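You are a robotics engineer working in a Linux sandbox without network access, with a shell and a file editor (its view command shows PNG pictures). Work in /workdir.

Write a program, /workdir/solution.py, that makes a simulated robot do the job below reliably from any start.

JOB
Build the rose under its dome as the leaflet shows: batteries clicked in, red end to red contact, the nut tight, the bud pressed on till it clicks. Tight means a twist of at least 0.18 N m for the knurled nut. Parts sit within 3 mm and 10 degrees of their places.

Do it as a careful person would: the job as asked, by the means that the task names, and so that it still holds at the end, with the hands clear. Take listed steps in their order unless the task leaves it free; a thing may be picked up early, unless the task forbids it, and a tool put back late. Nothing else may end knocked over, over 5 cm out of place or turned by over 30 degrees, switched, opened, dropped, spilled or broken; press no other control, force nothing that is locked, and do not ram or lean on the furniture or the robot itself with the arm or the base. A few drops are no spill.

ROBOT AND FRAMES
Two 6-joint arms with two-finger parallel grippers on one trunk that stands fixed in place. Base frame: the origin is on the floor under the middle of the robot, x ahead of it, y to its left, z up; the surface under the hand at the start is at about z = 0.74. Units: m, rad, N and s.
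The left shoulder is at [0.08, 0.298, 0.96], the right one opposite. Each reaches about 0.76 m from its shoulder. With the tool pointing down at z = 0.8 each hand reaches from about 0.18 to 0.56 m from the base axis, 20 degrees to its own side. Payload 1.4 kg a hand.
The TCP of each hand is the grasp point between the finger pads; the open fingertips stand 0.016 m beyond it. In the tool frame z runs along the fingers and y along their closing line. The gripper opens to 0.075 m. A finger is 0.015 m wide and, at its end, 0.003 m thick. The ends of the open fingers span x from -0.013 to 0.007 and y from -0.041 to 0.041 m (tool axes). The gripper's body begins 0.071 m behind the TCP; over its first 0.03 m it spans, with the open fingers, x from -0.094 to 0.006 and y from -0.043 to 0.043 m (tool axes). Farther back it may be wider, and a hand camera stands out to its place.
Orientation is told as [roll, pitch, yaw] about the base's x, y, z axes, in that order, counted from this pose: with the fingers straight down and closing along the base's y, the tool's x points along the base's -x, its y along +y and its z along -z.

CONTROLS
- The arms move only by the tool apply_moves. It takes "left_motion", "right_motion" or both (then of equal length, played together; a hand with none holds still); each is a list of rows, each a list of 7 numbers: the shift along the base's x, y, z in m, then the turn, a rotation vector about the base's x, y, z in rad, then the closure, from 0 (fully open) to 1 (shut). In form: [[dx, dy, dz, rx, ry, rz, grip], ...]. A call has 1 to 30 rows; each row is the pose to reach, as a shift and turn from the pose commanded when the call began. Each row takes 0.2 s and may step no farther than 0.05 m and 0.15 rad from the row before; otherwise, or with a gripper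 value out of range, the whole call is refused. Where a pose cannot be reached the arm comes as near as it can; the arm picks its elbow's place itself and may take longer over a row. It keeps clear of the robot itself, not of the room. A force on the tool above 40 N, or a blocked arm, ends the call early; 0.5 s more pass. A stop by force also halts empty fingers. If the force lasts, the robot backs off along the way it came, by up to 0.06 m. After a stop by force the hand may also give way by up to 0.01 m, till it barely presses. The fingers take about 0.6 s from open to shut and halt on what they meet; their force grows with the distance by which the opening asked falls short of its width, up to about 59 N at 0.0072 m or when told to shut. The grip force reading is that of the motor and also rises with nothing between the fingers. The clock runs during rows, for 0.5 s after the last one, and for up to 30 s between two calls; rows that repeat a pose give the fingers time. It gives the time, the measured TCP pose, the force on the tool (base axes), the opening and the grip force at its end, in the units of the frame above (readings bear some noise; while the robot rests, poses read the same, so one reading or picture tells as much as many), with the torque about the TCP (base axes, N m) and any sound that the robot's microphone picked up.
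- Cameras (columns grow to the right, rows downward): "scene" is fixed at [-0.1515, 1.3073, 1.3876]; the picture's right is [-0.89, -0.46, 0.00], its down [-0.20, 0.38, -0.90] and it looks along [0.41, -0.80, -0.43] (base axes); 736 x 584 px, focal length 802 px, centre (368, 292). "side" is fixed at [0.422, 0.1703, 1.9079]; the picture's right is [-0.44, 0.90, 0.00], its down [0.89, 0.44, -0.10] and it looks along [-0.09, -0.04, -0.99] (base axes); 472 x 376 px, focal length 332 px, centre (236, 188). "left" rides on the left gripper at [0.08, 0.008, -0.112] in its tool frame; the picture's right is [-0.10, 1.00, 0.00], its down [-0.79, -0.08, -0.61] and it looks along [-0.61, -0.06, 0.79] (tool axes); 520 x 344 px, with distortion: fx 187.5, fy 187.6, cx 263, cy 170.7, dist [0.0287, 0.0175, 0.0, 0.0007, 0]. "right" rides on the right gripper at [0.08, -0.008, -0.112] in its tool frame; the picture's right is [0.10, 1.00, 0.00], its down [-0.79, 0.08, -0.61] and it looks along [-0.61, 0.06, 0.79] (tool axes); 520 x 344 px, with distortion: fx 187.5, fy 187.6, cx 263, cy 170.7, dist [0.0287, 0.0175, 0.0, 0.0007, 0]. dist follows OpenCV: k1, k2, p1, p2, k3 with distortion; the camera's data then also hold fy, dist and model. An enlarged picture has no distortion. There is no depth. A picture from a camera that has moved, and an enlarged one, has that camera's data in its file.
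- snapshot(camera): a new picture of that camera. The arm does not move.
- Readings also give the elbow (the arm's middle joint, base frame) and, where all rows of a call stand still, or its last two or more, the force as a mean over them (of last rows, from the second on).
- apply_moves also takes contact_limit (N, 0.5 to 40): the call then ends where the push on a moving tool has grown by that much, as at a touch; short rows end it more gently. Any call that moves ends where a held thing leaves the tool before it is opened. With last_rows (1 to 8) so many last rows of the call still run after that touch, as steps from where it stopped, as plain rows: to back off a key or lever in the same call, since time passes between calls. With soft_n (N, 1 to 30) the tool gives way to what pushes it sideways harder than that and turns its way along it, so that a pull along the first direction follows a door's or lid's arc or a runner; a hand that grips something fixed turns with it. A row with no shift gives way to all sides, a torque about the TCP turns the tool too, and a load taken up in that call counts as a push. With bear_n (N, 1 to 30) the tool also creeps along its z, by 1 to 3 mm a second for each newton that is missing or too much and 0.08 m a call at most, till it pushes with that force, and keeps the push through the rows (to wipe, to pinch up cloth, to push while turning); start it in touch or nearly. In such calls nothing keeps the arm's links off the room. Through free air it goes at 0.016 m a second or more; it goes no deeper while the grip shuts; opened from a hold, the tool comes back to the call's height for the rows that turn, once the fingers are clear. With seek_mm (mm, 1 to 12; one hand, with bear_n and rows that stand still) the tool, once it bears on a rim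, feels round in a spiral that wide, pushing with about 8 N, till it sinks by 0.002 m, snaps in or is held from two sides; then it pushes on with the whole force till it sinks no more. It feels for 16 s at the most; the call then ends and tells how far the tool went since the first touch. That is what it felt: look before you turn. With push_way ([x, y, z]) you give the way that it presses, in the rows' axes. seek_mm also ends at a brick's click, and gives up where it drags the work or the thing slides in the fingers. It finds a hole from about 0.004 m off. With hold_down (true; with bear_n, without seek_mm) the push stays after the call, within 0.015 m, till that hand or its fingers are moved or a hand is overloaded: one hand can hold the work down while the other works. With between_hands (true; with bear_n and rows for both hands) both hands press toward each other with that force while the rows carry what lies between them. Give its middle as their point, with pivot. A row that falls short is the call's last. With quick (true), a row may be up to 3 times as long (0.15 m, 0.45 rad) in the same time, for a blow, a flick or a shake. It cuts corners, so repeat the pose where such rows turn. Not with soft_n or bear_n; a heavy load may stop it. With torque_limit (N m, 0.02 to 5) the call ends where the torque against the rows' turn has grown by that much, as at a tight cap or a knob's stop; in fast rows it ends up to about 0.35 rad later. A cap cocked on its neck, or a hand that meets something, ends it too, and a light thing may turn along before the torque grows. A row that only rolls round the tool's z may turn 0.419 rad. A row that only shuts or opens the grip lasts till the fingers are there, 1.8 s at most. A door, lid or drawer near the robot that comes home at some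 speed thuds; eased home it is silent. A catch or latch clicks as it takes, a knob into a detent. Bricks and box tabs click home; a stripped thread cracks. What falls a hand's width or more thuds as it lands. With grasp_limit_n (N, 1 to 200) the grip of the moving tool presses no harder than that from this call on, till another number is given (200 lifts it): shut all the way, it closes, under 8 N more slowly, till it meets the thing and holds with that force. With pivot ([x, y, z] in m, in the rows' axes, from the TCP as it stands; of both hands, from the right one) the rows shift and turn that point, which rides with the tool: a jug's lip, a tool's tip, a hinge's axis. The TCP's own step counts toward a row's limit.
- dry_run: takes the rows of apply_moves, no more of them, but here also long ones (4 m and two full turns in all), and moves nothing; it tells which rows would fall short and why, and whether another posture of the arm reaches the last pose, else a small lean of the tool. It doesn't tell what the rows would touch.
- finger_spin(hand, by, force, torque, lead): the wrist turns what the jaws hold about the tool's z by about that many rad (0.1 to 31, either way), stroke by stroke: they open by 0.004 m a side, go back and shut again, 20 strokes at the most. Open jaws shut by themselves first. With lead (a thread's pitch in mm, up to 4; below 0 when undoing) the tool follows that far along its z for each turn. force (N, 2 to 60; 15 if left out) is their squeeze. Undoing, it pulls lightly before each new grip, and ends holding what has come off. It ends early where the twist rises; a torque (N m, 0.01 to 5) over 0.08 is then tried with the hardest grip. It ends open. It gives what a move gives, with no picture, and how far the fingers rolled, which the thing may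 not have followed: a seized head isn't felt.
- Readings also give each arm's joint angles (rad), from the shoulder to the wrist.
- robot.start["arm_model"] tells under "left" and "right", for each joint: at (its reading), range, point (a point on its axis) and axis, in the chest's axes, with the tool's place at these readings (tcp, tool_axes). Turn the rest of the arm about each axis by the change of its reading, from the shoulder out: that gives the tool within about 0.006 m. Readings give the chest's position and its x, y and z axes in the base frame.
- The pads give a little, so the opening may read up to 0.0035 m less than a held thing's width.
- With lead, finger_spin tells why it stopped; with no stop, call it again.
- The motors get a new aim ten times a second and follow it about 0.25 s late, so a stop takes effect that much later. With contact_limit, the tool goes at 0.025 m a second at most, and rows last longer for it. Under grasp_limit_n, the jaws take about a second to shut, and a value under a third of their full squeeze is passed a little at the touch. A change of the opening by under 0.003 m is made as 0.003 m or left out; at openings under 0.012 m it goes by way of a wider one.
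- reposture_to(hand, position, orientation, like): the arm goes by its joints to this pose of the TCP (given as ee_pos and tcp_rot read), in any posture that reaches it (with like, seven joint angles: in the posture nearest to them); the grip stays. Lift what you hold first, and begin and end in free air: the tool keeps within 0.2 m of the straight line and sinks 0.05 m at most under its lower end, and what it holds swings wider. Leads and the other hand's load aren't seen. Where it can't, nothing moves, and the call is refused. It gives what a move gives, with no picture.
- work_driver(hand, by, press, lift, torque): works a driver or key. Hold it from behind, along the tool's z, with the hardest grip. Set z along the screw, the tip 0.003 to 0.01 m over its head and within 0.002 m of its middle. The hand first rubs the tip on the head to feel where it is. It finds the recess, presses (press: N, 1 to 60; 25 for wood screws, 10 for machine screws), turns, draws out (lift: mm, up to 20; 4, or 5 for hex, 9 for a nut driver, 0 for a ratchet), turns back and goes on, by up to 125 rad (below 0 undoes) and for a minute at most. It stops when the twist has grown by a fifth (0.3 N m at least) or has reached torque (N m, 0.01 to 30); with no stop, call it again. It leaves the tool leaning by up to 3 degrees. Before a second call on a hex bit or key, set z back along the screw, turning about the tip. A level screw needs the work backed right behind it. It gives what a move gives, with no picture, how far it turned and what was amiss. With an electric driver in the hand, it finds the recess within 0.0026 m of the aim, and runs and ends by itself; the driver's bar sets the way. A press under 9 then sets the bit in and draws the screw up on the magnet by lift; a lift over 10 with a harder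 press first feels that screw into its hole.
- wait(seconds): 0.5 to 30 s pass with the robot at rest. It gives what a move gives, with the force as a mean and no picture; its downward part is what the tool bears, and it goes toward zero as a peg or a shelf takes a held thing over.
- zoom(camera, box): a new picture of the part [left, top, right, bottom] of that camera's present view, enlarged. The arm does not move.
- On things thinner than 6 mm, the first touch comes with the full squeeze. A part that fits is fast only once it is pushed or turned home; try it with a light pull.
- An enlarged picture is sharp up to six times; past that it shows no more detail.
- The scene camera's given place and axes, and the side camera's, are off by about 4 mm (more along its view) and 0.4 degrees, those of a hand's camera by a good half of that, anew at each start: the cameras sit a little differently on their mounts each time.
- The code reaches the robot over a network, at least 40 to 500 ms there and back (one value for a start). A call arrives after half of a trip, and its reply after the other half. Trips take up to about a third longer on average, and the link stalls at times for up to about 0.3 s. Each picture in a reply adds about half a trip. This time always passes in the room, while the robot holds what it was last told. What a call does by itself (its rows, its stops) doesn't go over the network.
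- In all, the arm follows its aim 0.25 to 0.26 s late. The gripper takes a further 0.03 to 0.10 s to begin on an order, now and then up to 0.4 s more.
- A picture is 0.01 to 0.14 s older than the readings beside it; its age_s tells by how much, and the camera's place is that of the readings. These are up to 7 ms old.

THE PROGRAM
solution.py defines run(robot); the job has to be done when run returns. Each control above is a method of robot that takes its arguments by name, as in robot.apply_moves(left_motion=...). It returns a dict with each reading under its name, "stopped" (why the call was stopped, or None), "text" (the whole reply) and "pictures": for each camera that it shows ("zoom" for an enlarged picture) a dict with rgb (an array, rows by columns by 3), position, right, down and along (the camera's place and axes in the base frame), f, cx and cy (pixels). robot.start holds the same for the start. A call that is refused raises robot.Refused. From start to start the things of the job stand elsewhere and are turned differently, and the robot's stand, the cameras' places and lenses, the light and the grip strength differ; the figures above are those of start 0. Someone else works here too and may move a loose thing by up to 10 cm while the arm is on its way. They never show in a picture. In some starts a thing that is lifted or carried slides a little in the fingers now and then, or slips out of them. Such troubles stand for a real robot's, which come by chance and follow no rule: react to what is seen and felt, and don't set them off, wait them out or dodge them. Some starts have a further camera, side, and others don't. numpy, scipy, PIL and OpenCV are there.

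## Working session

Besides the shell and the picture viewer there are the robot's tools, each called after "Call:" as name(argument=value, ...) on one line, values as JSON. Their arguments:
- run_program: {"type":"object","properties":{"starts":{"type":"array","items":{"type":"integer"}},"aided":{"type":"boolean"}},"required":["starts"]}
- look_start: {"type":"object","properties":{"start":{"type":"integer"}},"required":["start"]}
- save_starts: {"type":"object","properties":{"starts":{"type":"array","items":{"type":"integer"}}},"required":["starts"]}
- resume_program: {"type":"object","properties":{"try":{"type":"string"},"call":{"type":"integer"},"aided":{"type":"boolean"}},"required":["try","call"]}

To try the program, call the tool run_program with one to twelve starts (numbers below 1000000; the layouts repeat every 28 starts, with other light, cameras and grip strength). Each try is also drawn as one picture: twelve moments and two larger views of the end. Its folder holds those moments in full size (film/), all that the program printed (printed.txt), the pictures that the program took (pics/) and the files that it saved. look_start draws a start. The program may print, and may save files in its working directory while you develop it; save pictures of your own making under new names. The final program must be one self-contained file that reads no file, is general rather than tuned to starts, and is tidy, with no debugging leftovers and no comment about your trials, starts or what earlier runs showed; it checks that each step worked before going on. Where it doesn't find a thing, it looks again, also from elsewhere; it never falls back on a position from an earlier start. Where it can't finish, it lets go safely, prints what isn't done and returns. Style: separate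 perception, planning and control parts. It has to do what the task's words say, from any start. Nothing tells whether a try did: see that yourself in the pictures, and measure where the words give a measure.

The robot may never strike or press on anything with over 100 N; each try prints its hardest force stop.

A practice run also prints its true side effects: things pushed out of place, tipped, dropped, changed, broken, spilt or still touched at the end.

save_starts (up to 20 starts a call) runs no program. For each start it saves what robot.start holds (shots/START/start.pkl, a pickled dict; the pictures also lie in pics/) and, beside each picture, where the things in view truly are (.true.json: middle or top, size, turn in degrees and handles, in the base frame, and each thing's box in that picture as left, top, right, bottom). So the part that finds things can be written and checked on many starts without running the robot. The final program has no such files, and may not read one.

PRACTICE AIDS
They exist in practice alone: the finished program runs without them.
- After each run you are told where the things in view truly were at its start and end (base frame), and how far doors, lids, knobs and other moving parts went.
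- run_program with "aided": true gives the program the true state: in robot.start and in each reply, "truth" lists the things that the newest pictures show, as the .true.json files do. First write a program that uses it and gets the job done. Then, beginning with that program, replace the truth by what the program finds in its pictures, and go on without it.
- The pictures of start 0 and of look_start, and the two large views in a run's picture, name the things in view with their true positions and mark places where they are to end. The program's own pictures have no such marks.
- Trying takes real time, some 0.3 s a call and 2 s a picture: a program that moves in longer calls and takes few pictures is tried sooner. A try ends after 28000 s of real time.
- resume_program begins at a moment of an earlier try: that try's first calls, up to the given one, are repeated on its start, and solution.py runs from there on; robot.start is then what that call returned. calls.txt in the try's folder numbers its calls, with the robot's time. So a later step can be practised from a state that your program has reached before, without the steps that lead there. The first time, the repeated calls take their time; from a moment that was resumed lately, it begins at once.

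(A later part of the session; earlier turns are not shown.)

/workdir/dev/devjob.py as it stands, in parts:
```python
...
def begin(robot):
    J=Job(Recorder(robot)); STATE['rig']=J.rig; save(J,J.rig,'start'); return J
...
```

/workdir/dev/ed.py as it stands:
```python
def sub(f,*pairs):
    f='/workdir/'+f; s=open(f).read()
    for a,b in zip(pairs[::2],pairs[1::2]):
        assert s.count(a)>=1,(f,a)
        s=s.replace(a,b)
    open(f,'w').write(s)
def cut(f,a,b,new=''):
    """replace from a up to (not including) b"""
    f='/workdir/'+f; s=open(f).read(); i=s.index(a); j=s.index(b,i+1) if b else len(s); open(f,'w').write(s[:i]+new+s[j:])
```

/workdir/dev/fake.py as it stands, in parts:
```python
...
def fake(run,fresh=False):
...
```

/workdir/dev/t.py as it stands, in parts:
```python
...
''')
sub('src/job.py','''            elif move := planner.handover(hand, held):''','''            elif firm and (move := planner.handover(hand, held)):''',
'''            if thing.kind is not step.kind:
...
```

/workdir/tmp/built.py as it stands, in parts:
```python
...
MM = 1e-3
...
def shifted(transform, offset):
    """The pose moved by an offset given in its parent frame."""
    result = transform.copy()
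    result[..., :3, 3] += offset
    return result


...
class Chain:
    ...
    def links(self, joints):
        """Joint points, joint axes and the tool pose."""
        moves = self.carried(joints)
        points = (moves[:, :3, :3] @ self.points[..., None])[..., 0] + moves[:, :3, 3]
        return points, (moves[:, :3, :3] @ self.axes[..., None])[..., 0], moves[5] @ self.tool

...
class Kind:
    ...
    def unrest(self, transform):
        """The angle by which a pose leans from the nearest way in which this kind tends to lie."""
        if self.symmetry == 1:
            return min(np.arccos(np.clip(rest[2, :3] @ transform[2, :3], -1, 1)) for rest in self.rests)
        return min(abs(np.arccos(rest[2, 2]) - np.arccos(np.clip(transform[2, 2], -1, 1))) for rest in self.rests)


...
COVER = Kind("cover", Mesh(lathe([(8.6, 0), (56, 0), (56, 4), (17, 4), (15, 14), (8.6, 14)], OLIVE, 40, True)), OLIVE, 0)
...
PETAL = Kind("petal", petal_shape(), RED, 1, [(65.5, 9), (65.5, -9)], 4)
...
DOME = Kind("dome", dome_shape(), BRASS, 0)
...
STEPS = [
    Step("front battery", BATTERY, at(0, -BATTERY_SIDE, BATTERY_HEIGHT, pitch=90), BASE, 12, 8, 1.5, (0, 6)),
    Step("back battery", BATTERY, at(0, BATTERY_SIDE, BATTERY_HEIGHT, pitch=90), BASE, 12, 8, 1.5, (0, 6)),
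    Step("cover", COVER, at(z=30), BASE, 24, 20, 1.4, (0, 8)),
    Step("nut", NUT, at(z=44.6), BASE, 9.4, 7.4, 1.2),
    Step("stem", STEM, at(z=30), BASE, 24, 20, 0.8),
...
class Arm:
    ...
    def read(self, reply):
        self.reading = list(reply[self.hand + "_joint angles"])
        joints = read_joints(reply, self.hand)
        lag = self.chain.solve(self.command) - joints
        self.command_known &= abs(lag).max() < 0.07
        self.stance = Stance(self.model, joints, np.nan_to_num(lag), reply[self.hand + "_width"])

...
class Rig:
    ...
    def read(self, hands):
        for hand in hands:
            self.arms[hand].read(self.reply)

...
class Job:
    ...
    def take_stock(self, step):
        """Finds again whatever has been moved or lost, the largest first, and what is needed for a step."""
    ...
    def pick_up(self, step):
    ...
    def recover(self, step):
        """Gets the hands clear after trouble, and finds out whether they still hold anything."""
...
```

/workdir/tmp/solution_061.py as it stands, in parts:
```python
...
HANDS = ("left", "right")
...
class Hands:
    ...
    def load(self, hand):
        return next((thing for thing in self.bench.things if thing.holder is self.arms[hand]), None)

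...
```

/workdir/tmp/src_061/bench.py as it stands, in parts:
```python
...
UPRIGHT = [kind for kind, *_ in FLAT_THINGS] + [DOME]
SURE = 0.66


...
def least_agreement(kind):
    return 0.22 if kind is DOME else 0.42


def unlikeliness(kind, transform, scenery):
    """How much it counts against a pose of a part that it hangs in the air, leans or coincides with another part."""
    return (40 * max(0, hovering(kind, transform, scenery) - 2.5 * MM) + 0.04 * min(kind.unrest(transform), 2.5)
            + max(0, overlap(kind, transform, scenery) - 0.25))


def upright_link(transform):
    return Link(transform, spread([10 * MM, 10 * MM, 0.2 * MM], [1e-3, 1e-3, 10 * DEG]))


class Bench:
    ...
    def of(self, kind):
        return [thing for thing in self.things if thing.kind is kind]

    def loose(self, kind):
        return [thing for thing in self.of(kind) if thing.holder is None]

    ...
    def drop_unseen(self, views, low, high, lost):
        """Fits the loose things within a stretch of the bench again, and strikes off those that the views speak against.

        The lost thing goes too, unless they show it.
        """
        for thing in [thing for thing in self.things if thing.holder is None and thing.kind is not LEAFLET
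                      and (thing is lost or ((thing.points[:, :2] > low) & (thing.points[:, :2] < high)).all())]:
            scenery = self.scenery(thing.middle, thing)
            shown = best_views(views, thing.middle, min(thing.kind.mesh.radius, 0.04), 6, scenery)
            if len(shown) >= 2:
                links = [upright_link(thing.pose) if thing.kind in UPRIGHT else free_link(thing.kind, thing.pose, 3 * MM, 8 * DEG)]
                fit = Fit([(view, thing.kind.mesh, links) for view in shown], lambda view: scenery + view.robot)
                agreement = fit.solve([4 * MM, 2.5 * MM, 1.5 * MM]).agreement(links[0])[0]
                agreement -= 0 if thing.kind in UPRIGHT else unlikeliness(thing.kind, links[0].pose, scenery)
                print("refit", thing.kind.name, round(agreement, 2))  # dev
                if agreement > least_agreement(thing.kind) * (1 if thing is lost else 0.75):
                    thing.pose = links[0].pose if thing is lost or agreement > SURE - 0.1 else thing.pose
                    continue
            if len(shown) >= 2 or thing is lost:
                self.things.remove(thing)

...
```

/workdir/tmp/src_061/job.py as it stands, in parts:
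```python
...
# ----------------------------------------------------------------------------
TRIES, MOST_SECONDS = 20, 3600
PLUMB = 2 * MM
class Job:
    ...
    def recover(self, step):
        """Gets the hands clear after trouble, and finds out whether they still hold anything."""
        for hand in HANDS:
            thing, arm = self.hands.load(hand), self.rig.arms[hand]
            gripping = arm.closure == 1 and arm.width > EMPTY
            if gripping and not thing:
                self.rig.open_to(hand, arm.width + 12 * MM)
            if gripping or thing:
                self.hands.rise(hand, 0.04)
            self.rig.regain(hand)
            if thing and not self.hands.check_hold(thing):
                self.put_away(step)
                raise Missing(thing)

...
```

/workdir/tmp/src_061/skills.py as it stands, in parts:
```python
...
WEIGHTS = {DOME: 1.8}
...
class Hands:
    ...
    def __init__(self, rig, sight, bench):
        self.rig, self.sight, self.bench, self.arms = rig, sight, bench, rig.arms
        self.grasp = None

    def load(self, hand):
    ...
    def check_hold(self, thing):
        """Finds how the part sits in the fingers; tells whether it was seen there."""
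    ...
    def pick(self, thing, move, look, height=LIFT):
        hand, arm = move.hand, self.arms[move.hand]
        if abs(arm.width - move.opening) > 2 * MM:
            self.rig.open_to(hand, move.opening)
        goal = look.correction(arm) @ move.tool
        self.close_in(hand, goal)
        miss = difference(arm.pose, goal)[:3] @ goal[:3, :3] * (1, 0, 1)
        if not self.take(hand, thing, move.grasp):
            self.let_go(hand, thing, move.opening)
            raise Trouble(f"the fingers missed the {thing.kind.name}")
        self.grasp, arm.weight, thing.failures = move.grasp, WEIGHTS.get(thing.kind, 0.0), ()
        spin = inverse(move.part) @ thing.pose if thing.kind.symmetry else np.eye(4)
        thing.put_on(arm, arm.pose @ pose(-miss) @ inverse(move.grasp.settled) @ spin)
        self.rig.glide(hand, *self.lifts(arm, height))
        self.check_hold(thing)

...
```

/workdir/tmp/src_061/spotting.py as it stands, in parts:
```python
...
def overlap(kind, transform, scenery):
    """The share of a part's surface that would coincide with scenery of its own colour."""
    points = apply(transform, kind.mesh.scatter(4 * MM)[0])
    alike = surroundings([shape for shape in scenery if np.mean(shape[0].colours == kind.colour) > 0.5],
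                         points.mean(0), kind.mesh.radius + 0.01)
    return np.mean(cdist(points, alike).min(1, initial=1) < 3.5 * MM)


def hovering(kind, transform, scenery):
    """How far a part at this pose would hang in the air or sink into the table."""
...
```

```bash
cd /workdir; tail -62 runs/061_start575/calls.txt | paste -sd'|' | sed 's/ s / /g'; echo; tail -50 runs/061_start579/calls.txt | paste -sd'|' | sed 's/ s / /g'; cd dev; python3 pics.py 061_start575 1245 1274 6; cp ../tmp/a.jpg ../tmp/b.jpg; python3 pics.py 061_start579 815 843 6; cat ../src/sight.py
```

```text
1213 2119.1 apply_moves|1214 2119.3 zoom|1215 2124.1 apply_moves|1216 2124.3 zoom|1217 2128.7 apply_moves|1218 2128.9 zoom|1219 2133.8 apply_moves|1220 2137.2 apply_moves|1221 2137.4 zoom|1222 2141.7 apply_moves|1223 2141.9 zoom|1224 2145.5 apply_moves|1225 2145.7 zoom|1226 2148.5 apply_moves|1227 2148.7 zoom|1228 2149.0 zoom|1229 2157.2 apply_moves|1230 2157.5 zoom|1231 2157.8 zoom|1232 2158.5 snapshot|1233 2163.1 apply_moves|1234 2168.6 apply_moves|1235 2168.8 zoom|1236 2173.6 apply_moves|1237 2173.8 zoom|1238 2178.3 apply_moves|1239 2178.5 zoom|1240 2183.5 apply_moves|1241 2186.9 apply_moves|1242 2187.1 zoom|1243 2190.1 apply_moves|1244 2190.3 zoom|1245 2193.2 apply_moves|1246 2193.4 zoom|1247 2195.9 apply_moves|1248 2196.1 zoom|1249 2196.4 zoom|1250 2199.5 apply_moves|1251 2199.8 zoom|1252 2200.1 zoom|1253 2200.8 snapshot|1254 2203.9 apply_moves|1255 2209.4 apply_moves|1256 2209.6 zoom|1257 2214.4 apply_moves|1258 2214.6 zoom|1259 2219.0 apply_moves|1260 2219.2 zoom|1261 2224.1 apply_moves|1262 2227.5 apply_moves|1263 2227.7 zoom|1264 2232.0 apply_moves|1265 2232.2 zoom|1266 2235.8 apply_moves|1267 2236.0 zoom|1268 2238.6 apply_moves|1269 2238.8 zoom|1270 2239.2 zoom|1271 2242.1 apply_moves|1272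 2242.3 zoom|1273 2242.6 zoom|1274 2245.7 apply_moves

794 1406.8 apply_moves|795 1407.1 zoom|796 1407.6 zoom|797 1408.1 zoom|798 1409.6 zoom|799 1410.2 zoom|800 1411.7 snapshot|801 1415.5 apply_moves|802 1419.0 apply_moves|803 1419.4 zoom|804 1420.0 zoom|805 1420.5 zoom|806 1421.9 zoom|807 1422.4 zoom|808 1423.8 snapshot|809 1427.6 apply_moves|810 1431.2 apply_moves|811 1431.6 zoom|812 1432.1 zoom|813 1432.6 zoom|814 1434.1 zoom|815 1434.6 zoom|816 1436.0 snapshot|817 1439.8 apply_moves|818 1443.3 apply_moves|819 1443.7 zoom|820 1444.2 zoom|821 1444.7 zoom|822 1446.2 zoom|823 1446.7 zoom|824 1448.1 snapshot|825 1451.9 apply_moves|826 1455.4 apply_moves|827 1455.8 zoom|828 1456.3 zoom|829 1456.8 zoom|830 1458.0 zoom|831 1458.6 zoom|832 1460.0 snapshot|833 1463.8 apply_moves|834 1467.3 apply_moves|835 1467.7 zoom|836 1468.1 zoom|837 1468.7 zoom|838 1476.8 apply_moves|839 1478.8 apply_moves|840 1480.1 apply_moves|841 1481.9 apply_moves|842 1486.4 apply_moves|843 1489.9 apply_moves
16
17
import copy
import itertools
import numpy as np
from geometry import *
from kinematics import *
from shapes import *
from robotshape import *
from fitting import *
from spotting import *
from bench import *
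from control import *
from cameras import *

# ----------------------------------------------------------------------------
# Close looks: parts, what they go into and the hands, all fitted to the same pictures.
# ----------------------------------------------------------------------------
WIDE = (5 * MM, 2.5 * MM, 1.3 * MM, 0.8 * MM)
CERTAIN, LIKELY, POSSIBLE = 0.68, 0.52, 0.42
STANDING = spread([2 * MM, 2 * MM, 0.3 * MM], [3e-3, 3e-3, 2 * DEG])
ADRIFT = spread([8 * MM, 8 * MM, 0.3 * MM], [3e-3, 3e-3, 2 * DEG])
SLIDES = 12 * MM * np.array([0 * UP, X_AXIS, -X_AXIS, Y_AXIS, -Y_AXIS])
SEATED = spread([0.25 * MM, 0.25 * MM, 0.4 * MM], [1.2 * DEG, 1.2 * DEG, 2.5 * DEG])


def loose(kind, shift=4 * MM, angle=8 * DEG):
    return free_link(kind, np.eye(4), shift, angle).covariance


def built_doubts(thing):
    """The doubts about a built-in part and all that carries it."""
    return {thing: STANDING} if thing.holder is None else {**built_doubts(thing.holder), thing: SEATED}


def neighbour_doubts(bench, holder, spot):
    """The doubts about what carries a part, and about the other parts that it carries near this spot."""
    return {**built_doubts(holder), **{thing: SEATED for thing in bench.things
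                                       if thing.holder is holder and np.linalg.norm(thing.middle - spot) < 0.035}}


def marks_on(thing, below=np.inf):
    """A few points spread over a thing, up to this height over its lowest."""
    points = apply(thing.pose, thing.kind.mesh.scatter(4 * MM)[0])
    points = points[points[:, 2] < points[:, 2].min() + below]
    return points[::len(points) // 30 + 1]


def swung(thing):
    """Poses in the hand to which a part may have swung between the fingertips."""
    tips = pose((FINGERTIP - 4 * MM) * UP)
    return [tips @ at(pitch=angle) @ inverse(tips) @ thing.local for angle in ((4, -4, 9, -9) if thing.kind is DOME else (12, -12))]


def box(centre, radius):
    return centre + radius * np.vstack([np.eye(3), -np.eye(3)])


def hole_spin(view, base):
    """The angle by which the dark, square hole in the base's post shows turned against the base's pose; 0 if it is unclear."""
    across = np.arange(-6, 6.1, 0.25)
    cells = np.ravel(across[:, None] + 1j * across)
    points = apply(base.pose, np.column_stack([cells.real, cells.imag, np.full(len(cells), POST_TOP)]) * MM)
    light = view.sample(view.project(points)[None])[0].sum(1)
    hole, face = np.median(light[abs(cells) < 2]), np.median(light[abs(abs(cells) - 5.5) < 0.5])
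    dark = cells[(light < (hole + face) / 2) & (abs(cells) < 5.8)]
    if hole > 0.75 * face or not 0.75 < len(dark) * 0.25 ** 2 / 6.5 ** 2 < 1.3:
        return 0.0
    corners = (dark - dark.mean()) ** 4
    note("hole %.2f %.2f %.2f" % (hole / face, len(dark) / 16 / 42.25, abs(corners.sum()) / abs(corners).sum()))  # dev
    return np.angle(-corners.sum()) / 4 * (abs(corners.sum()) > 0.25 * abs(corners).sum())


class Look:
    """The outcome of a fit; nothing changes until it is adopted."""

    def __init__(self, fit, links, tools):
        self.fit, self.links, self.tools = fit, links, tools

    def agreement(self, *things):
        shares, counts = np.transpose([self.fit.agreement(self.links[thing]) for thing in things])
        return shares @ counts / max(counts.sum(), 25)

    def misplaced(self, thing):
        """Whether the things that were fitted beside this one should show, but do not."""
        others = [other for other in self.links if other is not thing]
        return sum(self.fit.agreement(self.links[other])[1] for other in others) > 60 and self.agreement(*others) < 0.35

    def adopt(self):
        for thing, link in self.links.items():
            thing.local = link.pose
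        return self

    def ground(self, thing):
        """Raises a loose thing out of the table, and the hands with it, as an arm far out is unsure of its height."""
        rise = grounded(thing.kind, self.links[thing].pose) @ inverse(self.links[thing].pose)
        for link in (self.links[thing], *self.tools.values()):
            link.pose = rise @ link.pose
        return self

    def correction(self, arm):
        """What turns a pose among the things into the pose that this arm has to be sent to."""
        stance = next(stance for stance in self.tools if stance.model is arm.model)
        return stance.tool @ inverse(self.tools[stance].pose)


class Sight:
    def __init__(self, rig, cameras, bench):
        self.rig, self.cameras, self.bench = rig, cameras, bench

    def eye(self, camera):
        return self.cameras.lens(camera).pose[:3, 3]

    def worth(self, lens, marks, eyes, stances):
        """How much a camera adds to the views of these marks that were had from these other places."""
        middle = marks.mean(0)
        way = lens.pose[:3, 3] - middle
        clear = lens.inside(lens.project(marks), 8) & (way @ lens.pose[:3, 2] < 0)
        if not clear.any():
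            return 0.0
        others = [thing.shape for thing in self.bench.things if np.linalg.norm(thing.middle - middle) > 0.03]
        clear &= ~meets(lens, marks, others + robot_shapes(stances), 5 * MM)[0]
        crossing = min((np.linalg.norm(np.cross(unit(way), unit(eye - middle))) for eye in eyes), default=1)
        return min(1, lens.focal * SHARPEST_ZOOM * MM / np.linalg.norm(way) / 2.5) * clear.mean() * crossing

    def witnesses(self, main, marks):
        """The other cameras with their worth, the best first."""
        worths = {camera: self.worth(self.cameras.lens(camera), marks, [self.eye(main)], self.rig.stances())
                  for camera in self.cameras.lenses if camera != main}
        return sorted(worths.items(), key=lambda entry: -entry[1])

    def worth_from(self, hand, joints, marks, eyes):
        """The worth that this hand's camera would have at another posture."""
        model = self.rig.arms[hand].model
        stances = {**self.rig.stances(), hand: Stance(model, joints - model.values[model.ZERO], np.zeros(6), 0.02)}
        lens = copy.copy(self.cameras.lens(hand))
        lens.links = [Link(model.forward(joints) @ model.camera_in_tool)]
        return self.worth(lens, marks, eyes, stances)

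    def pictures(self, main, marks, points, more=1):
        """Enlarged pictures that hold these points, from the main camera and those that add most on the marks."""
        cameras = [main] + [camera for camera, worth in self.witnesses(main, marks)[:more] if worth > 0.12]
        views = [self.cameras.enlarge(camera, points) for camera in cameras]
        return [view for view in views if view]

    def examine(self, views, doubts, reaches=WIDE, guesses=None):
        """Fits these things, each within its doubt of where it is on its holder, or of a guess at that."""
        tools = self.cameras.calibration.place(views)
        links = {thing: Link((guesses or {}).get(thing, thing.local), doubt) for thing, doubt in doubts.items()}

        def chain(holder, view):
            if holder is None:
                return []
            if not isinstance(holder, Thing):
                return [tools[view.stances[holder.hand]]]
            return chain(holder.holder, view) + [links.get(holder) or Link(holder.local)]

        middle = np.mean([thing.middle for thing in doubts], 0)
        sightings = [(view, thing.kind.mesh, chain(thing, view)) for view in views for thing in doubts]
        sightings += [(view, fingers_shape(stance.width), [tools[stance]]) for view in views for stance in view.stances.values()
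                      if np.linalg.norm(stance.tool[:3, 3] - middle) < 0.25]
        scenery = {view: self.bench.scenery(middle, *doubts) + robot_shapes(view.stances, False) for view in views}
        return Look(Fit(sightings, scenery.get).solve(reaches), links, tools)

    def anchor(self, views, doubts):
        """As examine; if the base, with what is built on it, has slid, it is followed."""
        look, base = self.examine(views, doubts), next((thing for thing in doubts if thing.kind is BASE), None)
        built = [thing for thing in doubts if thing is base or thing.holder in doubts]
        if base and look.agreement(*built) < LIKELY:
            for shift in SLIDES:
                wide = self.examine(views, {**doubts, base: ADRIFT}, (12 * MM, 8 * MM, *WIDE), {base: shifted(base.local, shift)})
                note("slid?", shift, "%.2f %.2f" % (look.agreement(*built), wide.agreement(*built)), wide.links[base].pose[:3, 3] - base.local[:3, 3])  # dev
                if wide.agreement(*built) > max(LIKELY, look.agreement(*built) + 0.15):
                    base.local = wide.links[base].pose
                    return self.examine(views, doubts)
        return look

    def locate(self, views, thing, doubts, guesses=()):
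        """As anchor; if the thing is not surely where it is expected, these guesses and the poses near it are tried."""

        def trials():
            yield from guesses
            if thing.kind in (CALYX, LARGE_RING, SMALL_RING):
                yield from (thing.local @ at(yaw=quarter * 90 / thing.kind.symmetry) for quarter in (2, 1, -1))
            holder = thing.pose @ inverse(thing.local)
            for found in itertools.islice(nearby_poses(thing.kind, thing.pose, views, self.bench.scenery(thing.middle, thing)), 5):
                yield inverse(holder) @ found

        best = self.anchor(views, doubts)
        merit = best.agreement(thing) + 0.04
        for guess in trials() if merit < CERTAIN + 0.04 else ():
            look = self.examine(views, {**doubts, thing: loose(thing.kind)}, WIDE, {thing: guess})
            if look.agreement(thing) > merit:
                best, merit = look, look.agreement(thing)
                if merit > CERTAIN + 0.08:
                    break
        return best
```

View /workdir/tmp/b.jpg

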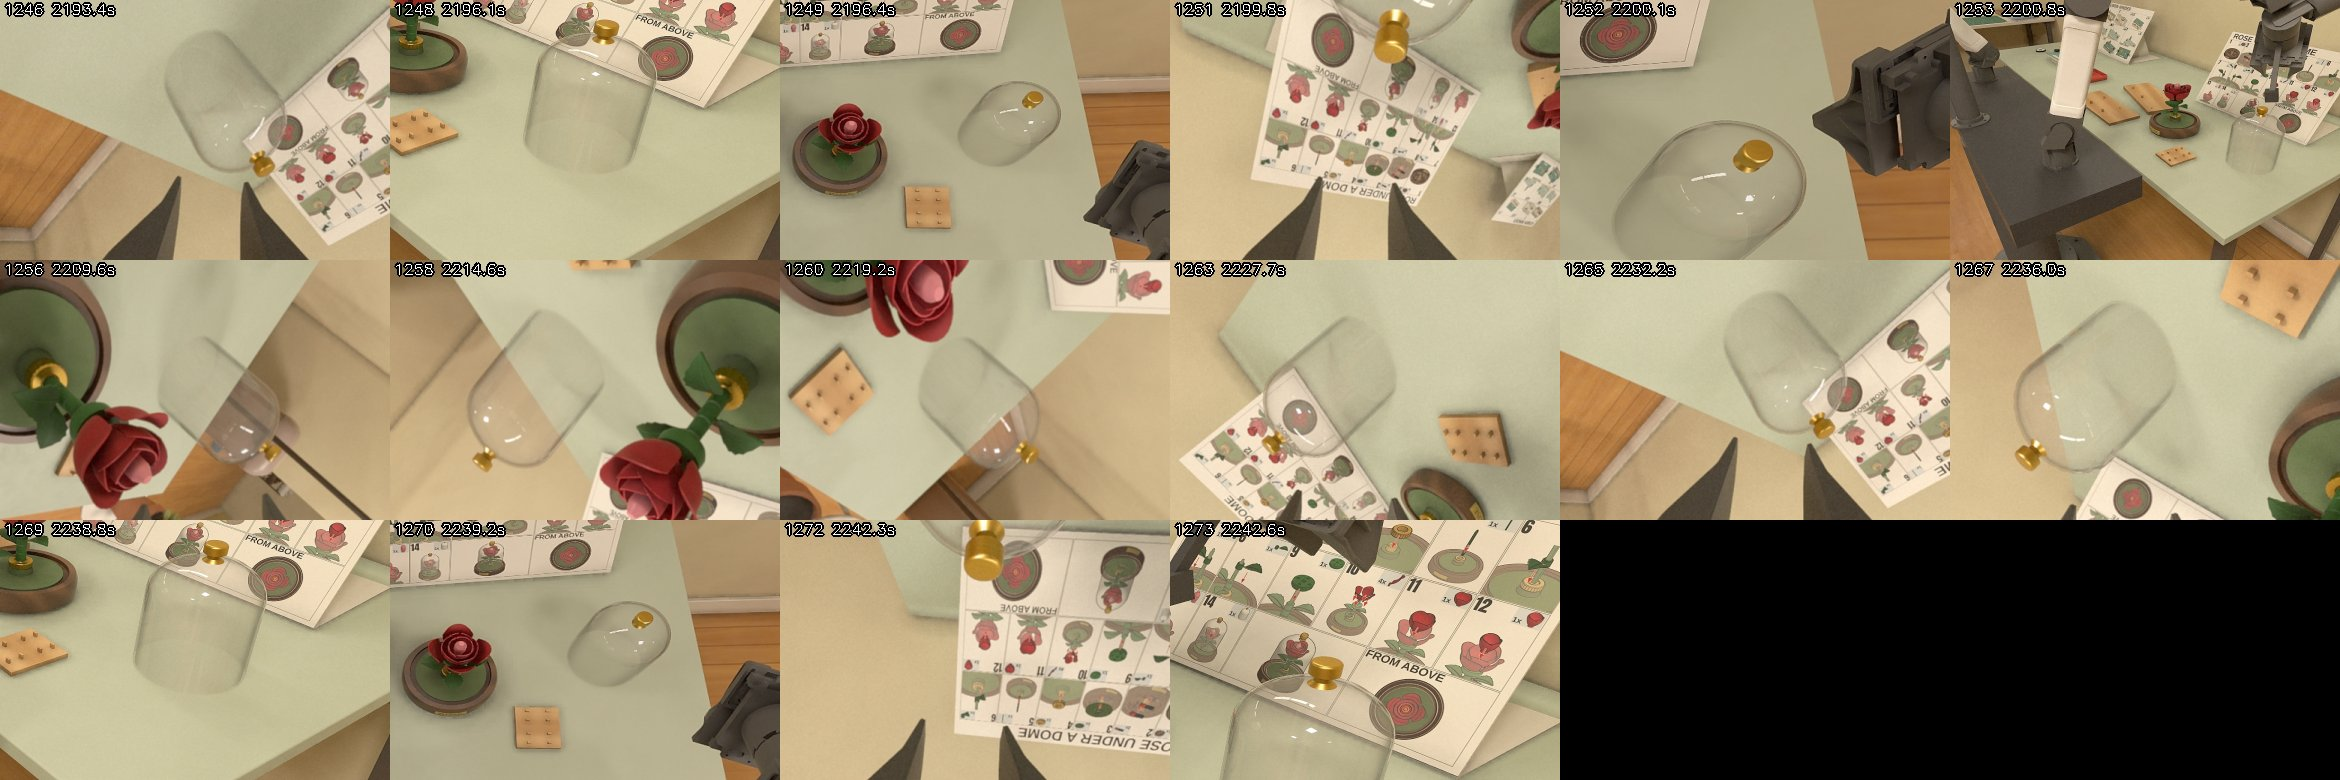

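View /workdir/tmp/a.jpg

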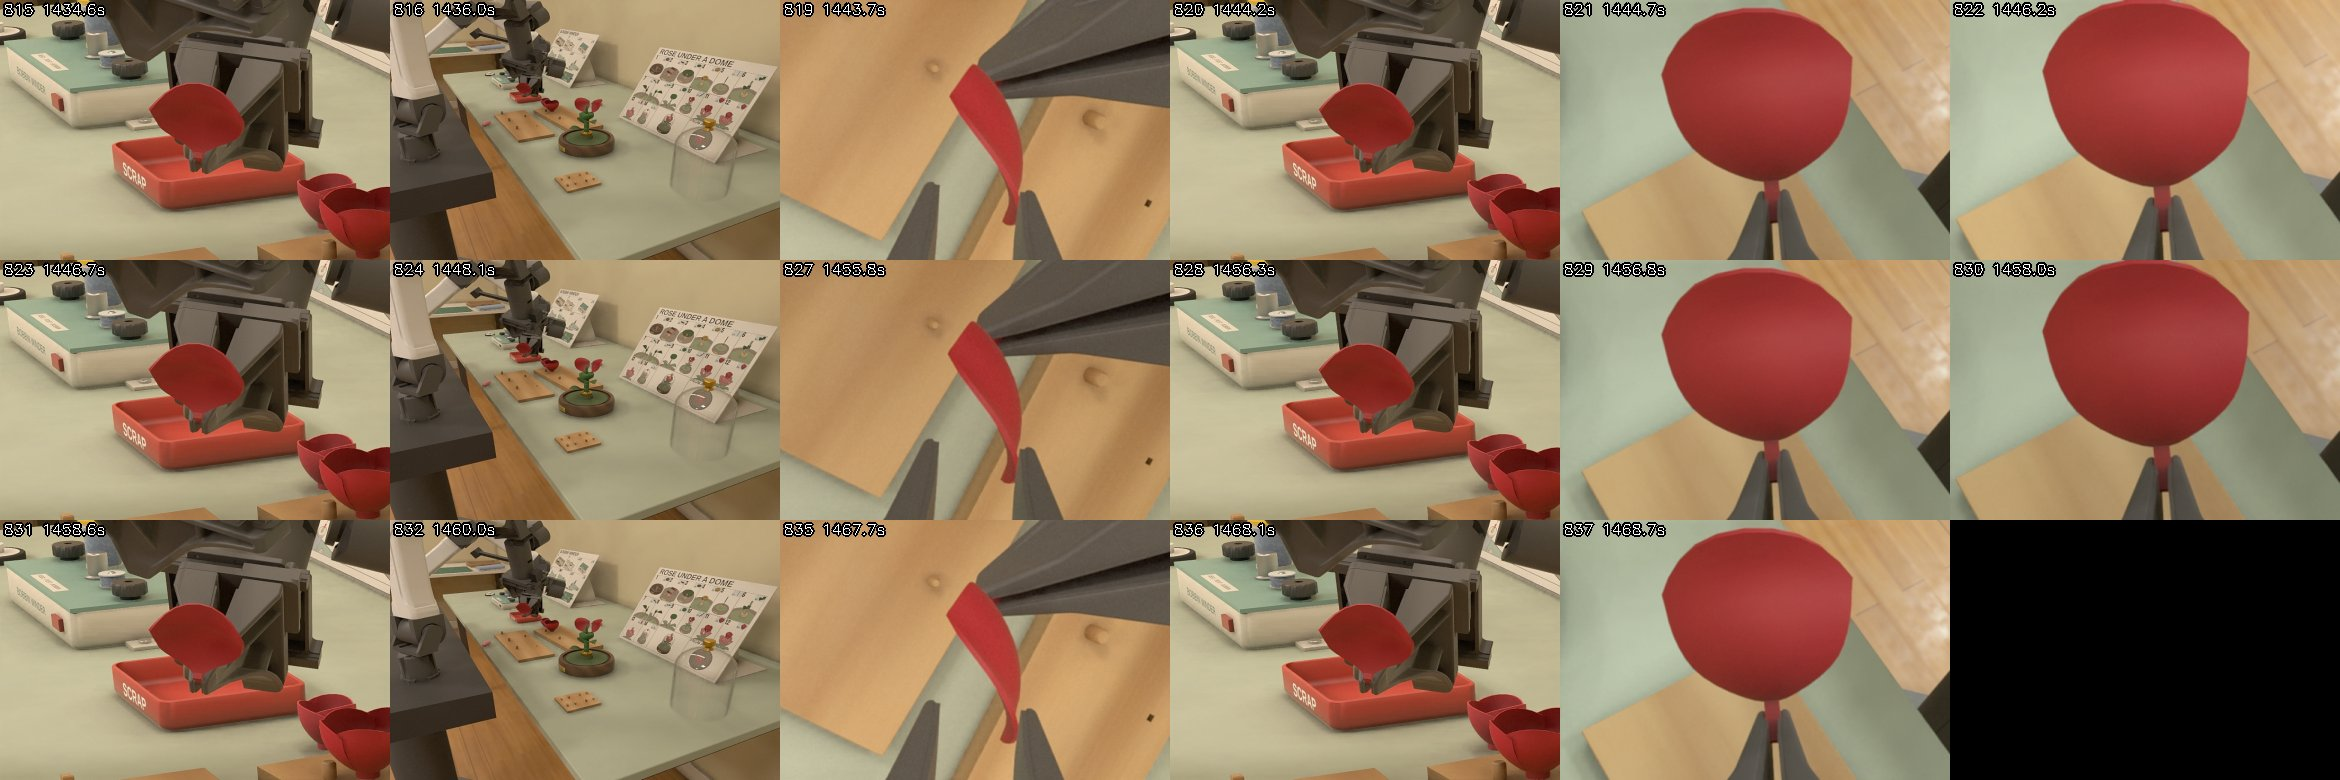

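```bash
cd /workdir; grep -n "^def hovering" -A14 src/spotting.py; grep -n "^def grounded" -A6 src/spotting.py; python3 - <<'E'
import sys; sys.path.insert(0,'dev')
from ed import *
sub('src/bench.py','''def unlikeliness(kind, transform, scenery):
    """How much it counts against a pose of a part that it hangs in the air, leans or coincides with another part."""
    return (40 * max(0, hovering(kind, transform, scenery) - 2.5 * MM) + 0.04 * min(kind.unrest(transform), 2.5)
            + max(0, overlap(kind, transform, scenery) - 0.25))
''','''def unlikeliness(kind, transform, scenery):
    """How much it counts against a pose of a part that it hangs in the air, leans or coincides with another part."""
    aloft = 40 * max(0, hovering(kind, transform, scenery) - 2.5 * MM)
    if kind in UPRIGHT:
        return aloft
    return aloft + 0.04 * min(kind.unrest(transform), 2.5) + max(0, overlap(kind, transform, scenery) - 0.25)
''',
'''                agreement -= 0 if thing.kind in UPRIGHT else unlikeliness(thing.kind, links[0].pose, scenery)
''','''                if thing is lost or thing.kind not in UPRIGHT:
                    agreement -= unlikeliness(thing.kind, links[0].pose, scenery)
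''',
'''        The lost thing goes too, unless they show it.
        """
''','''        The lost thing goes too, unless they show it; glass, and what has often been reached for in vain, goes in any case.
        """
        if lost in self.things and (lost.kind is DOME or len(lost.failures) >= 4):
            self.things.remove(lost)
''')
sub('src/skills.py','''        self.grasp = None
''','''        self.grasp, self.setbacks = None, 0
''','''        self.grasp, arm.weight, thing.failures = move.grasp, WEIGHTS.get(thing.kind, 0.0), ()
''','''        self.grasp, self.setbacks, arm.weight, thing.failures = move.grasp, 0, WEIGHTS.get(thing.kind, 0.0), ()
''')
sub('src/job.py','''        """Gets the hands clear after trouble, and finds out whether they still hold anything."""
''','''        """Gets the hands clear after trouble, and finds out whether they still hold anything.

        A part that is not seen in the fingers, or gives trouble again and again, is set down and taken afresh.
        """
''','''            if thing and not self.hands.check_hold(thing):
''','''            self.hands.setbacks += bool(thing)
            if thing and (not self.hands.check_hold(thing) or self.hands.setbacks % MOST_SETBACKS == 0):
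''','TRIES, MOST_SECONDS = 20, 3600','TRIES, MOST_SETBACKS, MOST_SECONDS = 20, 4, 3600')
E
grep -n "unlikeliness" src/*.py; grep -n "raise Trouble\|raise Missing" src/fitter.py src/screwing.py src/control.py | cut -c1-150
```

```text
168:def hovering(kind, transform, scenery):
169-    """How far a part at this pose would hang in the air or sink into the table."""
170-    points = apply(transform, kind.mesh.scatter(4 * MM)[0])
171-    ground = surroundings(scenery, points.mean(0), kind.mesh.radius + 0.02)
172-    gap = cdist(points, ground).min(initial=1) - 1.5 * MM
173-    lowest = points[:, 2].min() - TABLE_HEIGHT
174-    return max(min(lowest, gap), -lowest)
175-
176-
177-def grounded(kind, transform):
178-    """The pose raised out of the table if it sinks in."""
179-    return shifted(transform, UP * max(0, TABLE_HEIGHT - apply(transform, kind.mesh.points)[:, 2].min()))
180-
181-
182-def silhouette_gains(kind, lying, centre, shifts, views, scenery):
177:def grounded(kind, transform):
178-    """The pose raised out of the table if it sinks in."""
179-    return shifted(transform, UP * max(0, TABLE_HEIGHT - apply(transform, kind.mesh.points)[:, 2].min()))
180-
181-
182-def silhouette_gains(kind, lying, centre, shifts, views, scenery):
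183-    """How well the views' colours bear out each attitude with its middle at each shift from the centre."""
src/bench.py:70:def unlikeliness(kind, transform, scenery):
src/bench.py:203:                    agreement -= unlikeliness(kind, transform, scenery)
src/bench.py:228:                    agreement -= unlikeliness(thing.kind, links[0].pose, scenery)
src/fitter.py:52:        raise Trouble(f"the {thing.kind.name} is not seen on its seat")
src/fitter.py:136:            raise Trouble(f"the {self.thing.kind.name} is not seen in the fingers")
src/fitter.py:138:            raise Missing(self.base)
src/fitter.py:176:        raise Trouble(f"the {step.name} does not go in")
src/fitter.py:257:        raise Trouble("the dome does not go into its groove")
src/screwing.py:59:            raise Trouble("no hand can turn the nut")
src/screwing.py:67:            raise Trouble("the nut is not seen on its post")
src/screwing.py:148:        raise Trouble("the nut does not get tight")
src/control.py:137:            raise Trouble(f"the {self.hand} arm cannot reach there")
src/control.py:153:            raise Trouble(str(refusal))
src/control.py:185:                raise Trouble(stopped)
```

```bash
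cd /workdir; grep -h "refit dome" runs/*/notes.txt | awk '{print $4}' | sort -n | paste -sd' '; python3 - <<'E'
import sys; sys.path.insert(0,'dev')
from ed import *
cut('src/bench.py','def unlikeliness(','def upright_link','''def aloft(kind, transform, scenery):
    """How much it counts against a pose that it hangs in the air."""
    return 40 * max(0, hovering(kind, transform, scenery) - 2.5 * MM)


def unlikeliness(kind, transform, scenery):
    """How much it counts against a pose of a part that it hangs in the air, leans or coincides with another part."""
    return (aloft(kind, transform, scenery) + 0.04 * min(kind.unrest(transform), 2.5)
            + max(0, overlap(kind, transform, scenery) - 0.25))


''')
sub('src/bench.py','''                    agreement -= unlikeliness(thing.kind, links[0].pose, scenery)
''','''                    agreement -= (aloft if thing.kind in UPRIGHT else unlikeliness)(thing.kind, links[0].pose, scenery)
''')
E
sed -n 210,236p src/bench.py
```

```text
0.19 0.54 0.58 0.6 0.6 0.61 0.61 0.62 0.63 0.63 0.63 0.64 0.64 0.64 0.65 0.65 0.66 0.67 0.67 0.67 0.67 0.67 0.68 0.68 0.69 0.69 0.69 0.69 0.7 0.7 0.7 0.7 0.71 0.71 0.71 0.72 0.72 0.72 0.73 0.73 0.73 0.73 0.74 0.74 0.74 0.74 0.75 0.75 0.75 0.75 0.75 0.76 0.76 0.76 0.77 0.78 0.78 0.79 0.79
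                break
            guesses = {thing.kind: guesses[thing.kind] for thing in tried[:5]}
        tried and print(spot[:2], [(t.kind.name, round(float(t.agreement), 2)) for t in tried[:5]])  # dev
        return tried[0] if tried and tried[0].agreement > 0.42 else None

    def drop_unseen(self, views, low, high, lost):
        """Fits the loose things within a stretch of the bench again, and strikes off those that the views speak against.

        The lost thing goes too, unless they show it; glass, and what has often been reached for in vain, goes in any case.
        """
        if lost in self.things and (lost.kind is DOME or len(lost.failures) >= 4):
            self.things.remove(lost)
        for thing in [thing for thing in self.things if thing.holder is None and thing.kind is not LEAFLET
                      and (thing is lost or ((thing.points[:, :2] > low) & (thing.points[:, :2] < high)).all())]:
            scenery = self.scenery(thing.middle, thing)
            shown = best_views(views, thing.middle, min(thing.kind.mesh.radius, 0.04), 6, scenery)
            if len(shown) >= 2:
                links = [upright_link(thing.pose) if thing.kind in UPRIGHT else free_link(thing.kind, thing.pose, 3 * MM, 8 * DEG)]
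                fit = Fit([(view, thing.kind.mesh, links) for view in shown], lambda view: scenery + view.robot)
                agreement = fit.solve([4 * MM, 2.5 * MM, 1.5 * MM]).agreement(links[0])[0]
                if thing is lost or thing.kind not in UPRIGHT:
                    agreement -= (aloft if thing.kind in UPRIGHT else unlikeliness)(thing.kind, links[0].pose, scenery)
                print("refit", thing.kind.name, round(agreement, 2))  # dev
                if agreement > least_agreement(thing.kind) * (1 if thing is lost else 0.75):
                    thing.pose = links[0].pose if thing is lost or agreement > SURE - 0.1 else thing.pose
                    continue
            if len(shown) >= 2 or thing is lost:
```

```bash
cd /workdir; python3 - <<'E'
import sys; sys.path.insert(0,'dev')
from ed import *
sub('src/bench.py','''unless they show it; glass, and what has often been reached for in vain, goes in any case.''','''unless they show it well and it has not often been reached for in vain.''',
'''(lost.kind is DOME or len(lost.failures) >= 4)''','''len(lost.failures) >= 4''',
'''agreement > least_agreement(thing.kind) * (1 if thing is lost else 0.75):''','''agreement > (PASSABLE if thing is lost else 0.75 * least_agreement(thing.kind)):''',
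'SURE = 0.66\n','SURE, PASSABLE = 0.66, 0.42\n','return 0.22 if kind is DOME else 0.42','return 0.22 if kind is DOME else PASSABLE','tried[0].agreement > 0.42 else None','tried[0].agreement > PASSABLE else None')
E
cat > solution.py <<'E'
import sys; sys.path.insert(0,'/workdir/dev')
from devjob import *
def run(robot):
    J=begin(robot); step=[s for s in STEPS if s.kind is PETAL][0]
    for kind,d in ((DOME,[.004,0,.04]),(COVER,[0,.003,.03])):
        t=J.bench.of(kind)[0]; print(kind.name,t.middle); t.pose=shifted(t.pose,np.array(d)); J.strays=[t]; J.take_stock(step); print(' ->',[x.middle for x in J.bench.of(kind)])
    J.pick_up(step)
    for i in range(4):
        try: J.recover(step); print('held',J.hands.setbacks)
        except Trouble as e: print(e); J.strays+=[e.thing]
    J.take_stock(step); print([t.middle for t in J.bench.loose(PETAL)]); print(open('notes.txt').read()[-1500:])
E
```

```text
(no output)
```

Call:
run_program(starts=[575], aided=true)

```text
start 575: the program crashed; ended at 169 s after 147 calls; force stops 0; side effects: none; picture: runs/062_start575/film.png
truly, at the start (base frame, m): dome base middle [0.463, -0.162, 0.767], turned -91.0 degrees; battery cover middle [0.321, -0.466, 0.747], turned 54.0 degrees; rose stem middle [0.48, -0.022, 0.799], turned -104.0 degrees; rose leaf middle [0.403, 0.127, 0.757], turned -109.0 degrees; rose leaf middle [0.273, -0.015, 0.745], turned 101.0 degrees; rose leaf middle [0.405, 0.049, 0.757], turned 98.0 degrees; rose calyx middle [0.281, 0.059, 0.75], turned 3.0 degrees; outer petal middle [0.643, 0.194, 0.744], turned -47.0 degrees; outer petal middle [0.438, 0.298, 0.744], turned 157.0 degrees; outer petal middle [0.379, -0.221, 0.744], turned 161.0 degrees; outer petal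 middle [0.575, -0.136, 0.744], turned -7.0 degrees; large petal ring middle [0.525, 0.276, 0.76], turned 135.0 degrees; small petal ring middle [0.614, -0.214, 0.757], turned 34.0 degrees; clear dome middle [0.504, -0.423, 0.831], turned 93.0 degrees; battery middle [0.292, -0.134, 0.747], turned 112.0 degrees; battery middle [0.395, -0.27, 0.755], turned 163.0 degrees
truly, at the end (base frame, m): dome base middle [0.463, -0.162, 0.767], turned -91.0 degrees; battery cover middle [0.321, -0.466, 0.747], turned 54.0 degrees; rose stem middle [0.48, -0.022, 0.799], turned -104.0 degrees; rose leaf middle [0.403, 0.127, 0.757], turned -109.0 degrees; rose leaf middle [0.273, -0.015, 0.745], turned 101.0 degrees; rose leaf middle [0.405, 0.049, 0.757], turned 98.0 degrees; rose calyx middle [0.281, 0.059, 0.75], turned 3.0 degrees; outer petal middle [0.643, 0.194, 0.744], turned -47.0 degrees; outer petal middle [0.421, 0.3, 0.744], turned 178.0 degrees; outer petal middle [0.379, -0.221, 0.744], turned 161.0 degrees; outer petal middle [0.575, -0.136, 0.744], turned -7.0 degrees; large petal ring middle [0.525, 0.276, 0.76], turned 135.0 degrees; small petal ring middle [0.614, -0.214, 0.757], turned 34.0 degrees; clear dome middle [0.504, -0.423, 0.831], turned 93.0 degrees; battery middle [0.292, -0.134, 0.747], turned 112.0 degrees; battery middle [0.395, -0.27, 0.755], turned 163.0 degrees
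dome [ 0.504  -0.4268  0.8316]
 -> [array([ 0.5044, -0.4268,  0.8315])]
cover [ 0.3208 -0.4693  0.7471]
 -> [array([ 0.3209, -0.4699,  0.747 ])]
Traceback (most recent call last):
  File "solution.py", line 7, in run
    J.pick_up(step)
    ~~~~~~~~~^^^^^^
  File "/workdir/src/job.py", line 116, in pick_up
    return self.hands.pick(thing, confirmed, look, max(LIFT, step.entry * self.on_base(thing)))
           ~~~~~~~~~~~~~~~^^^^^^^^^^^^^^^^^^^^^^^^^^^^^^^^^^^^^^^^^^^^^^^^^^^^^^^^^^^^^^^^^^^^^
  File "/workdir/src/skills.py", line 187, in pick
    raise Trouble(f"the fingers missed the {thing.kind.name}")
control.Trouble: the fingers missed the petal
```

```bash
cd /workdir/dev; export OMP_NUM_THREADS=1; cat > ../tmp/sb.py <<'E'
import sys; sys.path.insert(0,'/workdir/dev')
from fake import *
J=fake('011_start1'); step=[s for s in STEPS if s.kind is PETAL][0]
J.pick_up(step)
for i in range(5):
    try: J.recover(step); print(i,'held',[bool(J.hands.load(h)) for h in HANDS],J.hands.setbacks)
    except Trouble as e: print(i,e,[bool(J.hands.load(h)) for h in HANDS])
E
timeout 60 python3 ../tmp/sb.py; cd ..; python3 dev/build.py; cp solution.py tmp/solution_063.py; rm -rf tmp/src_063; cp -r src tmp/src_063; diff tmp/solution_061.py solution.py
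```

```text
0 held [True, False] 1
1 held [True, False] 2
2 held [True, False] 3
3 the petal is not where it was [False, False]
4 held [False, False] 4
twice: {}
unused: []
undefined: set()
lines 4225 longest 132
1527c1527
< SURE = 0.66
---
> SURE, PASSABLE = 0.66, 0.42
1574c1574,1579
<     return 0.22 if kind is DOME else 0.42
---
>     return 0.22 if kind is DOME else PASSABLE
> 
> 
> def aloft(kind, transform, scenery):
>     """How much it counts against a pose that it hangs in the air."""
>     return 40 * max(0, hovering(kind, transform, scenery) - 2.5 * MM)
1579c1584
<     return (40 * max(0, hovering(kind, transform, scenery) - 2.5 * MM) + 0.04 * min(kind.unrest(transform), 2.5)
---
>     return (aloft(kind, transform, scenery) + 0.04 * min(kind.unrest(transform), 2.5)
1713c1718
<         return tried[0] if tried and tried[0].agreement > 0.42 else None
---
>         return tried[0] if tried and tried[0].agreement > PASSABLE else None
1718c1723
<         The lost thing goes too, unless they show it.
---
>         The lost thing goes too, unless they show it well and it has not often been reached for in vain.
1719a1725,1726
>         if lost in self.things and len(lost.failures) >= 4:
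>             self.things.remove(lost)
1728,1729c1735,1737
<                 agreement -= 0 if thing.kind in UPRIGHT else unlikeliness(thing.kind, links[0].pose, scenery)
<                 if agreement > least_agreement(thing.kind) * (1 if thing is lost else 0.75):
---
>                 if thing is lost or thing.kind not in UPRIGHT:
>                     agreement -= (aloft if thing.kind in UPRIGHT else unlikeliness)(thing.kind, links[0].pose, scenery)
>                 if agreement > (PASSABLE if thing is lost else 0.75 * least_agreement(thing.kind)):
3193c3201
<         self.grasp = None
---
>         self.grasp, self.setbacks = None, 0
3339c3347
<         self.grasp, arm.weight, thing.failures = move.grasp, WEIGHTS.get(thing.kind, 0.0), ()
---
>         self.grasp, self.setbacks, arm.weight, thing.failures = move.grasp, 0, WEIGHTS.get(thing.kind, 0.0), ()
3917c3925
< TRIES, MOST_SECONDS = 20, 3600
---
> TRIES, MOST_SETBACKS, MOST_SECONDS = 20, 4, 3600
4096c4104,4107
<         """Gets the hands clear after trouble, and finds out whether they still hold anything."""
---
>         """Gets the hands clear after trouble, and finds out whether they still hold anything.
> 
>         A part that is not seen in the fingers, or gives trouble again and again, is set down and taken afresh.
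>         """
4105c4116,4117
<             if thing and not self.hands.check_hold(thing):
---
>             self.hands.setbacks += bool(thing)
>             if thing and (not self.hands.check_hold(thing) or self.hands.setbacks % MOST_SETBACKS == 0):
```

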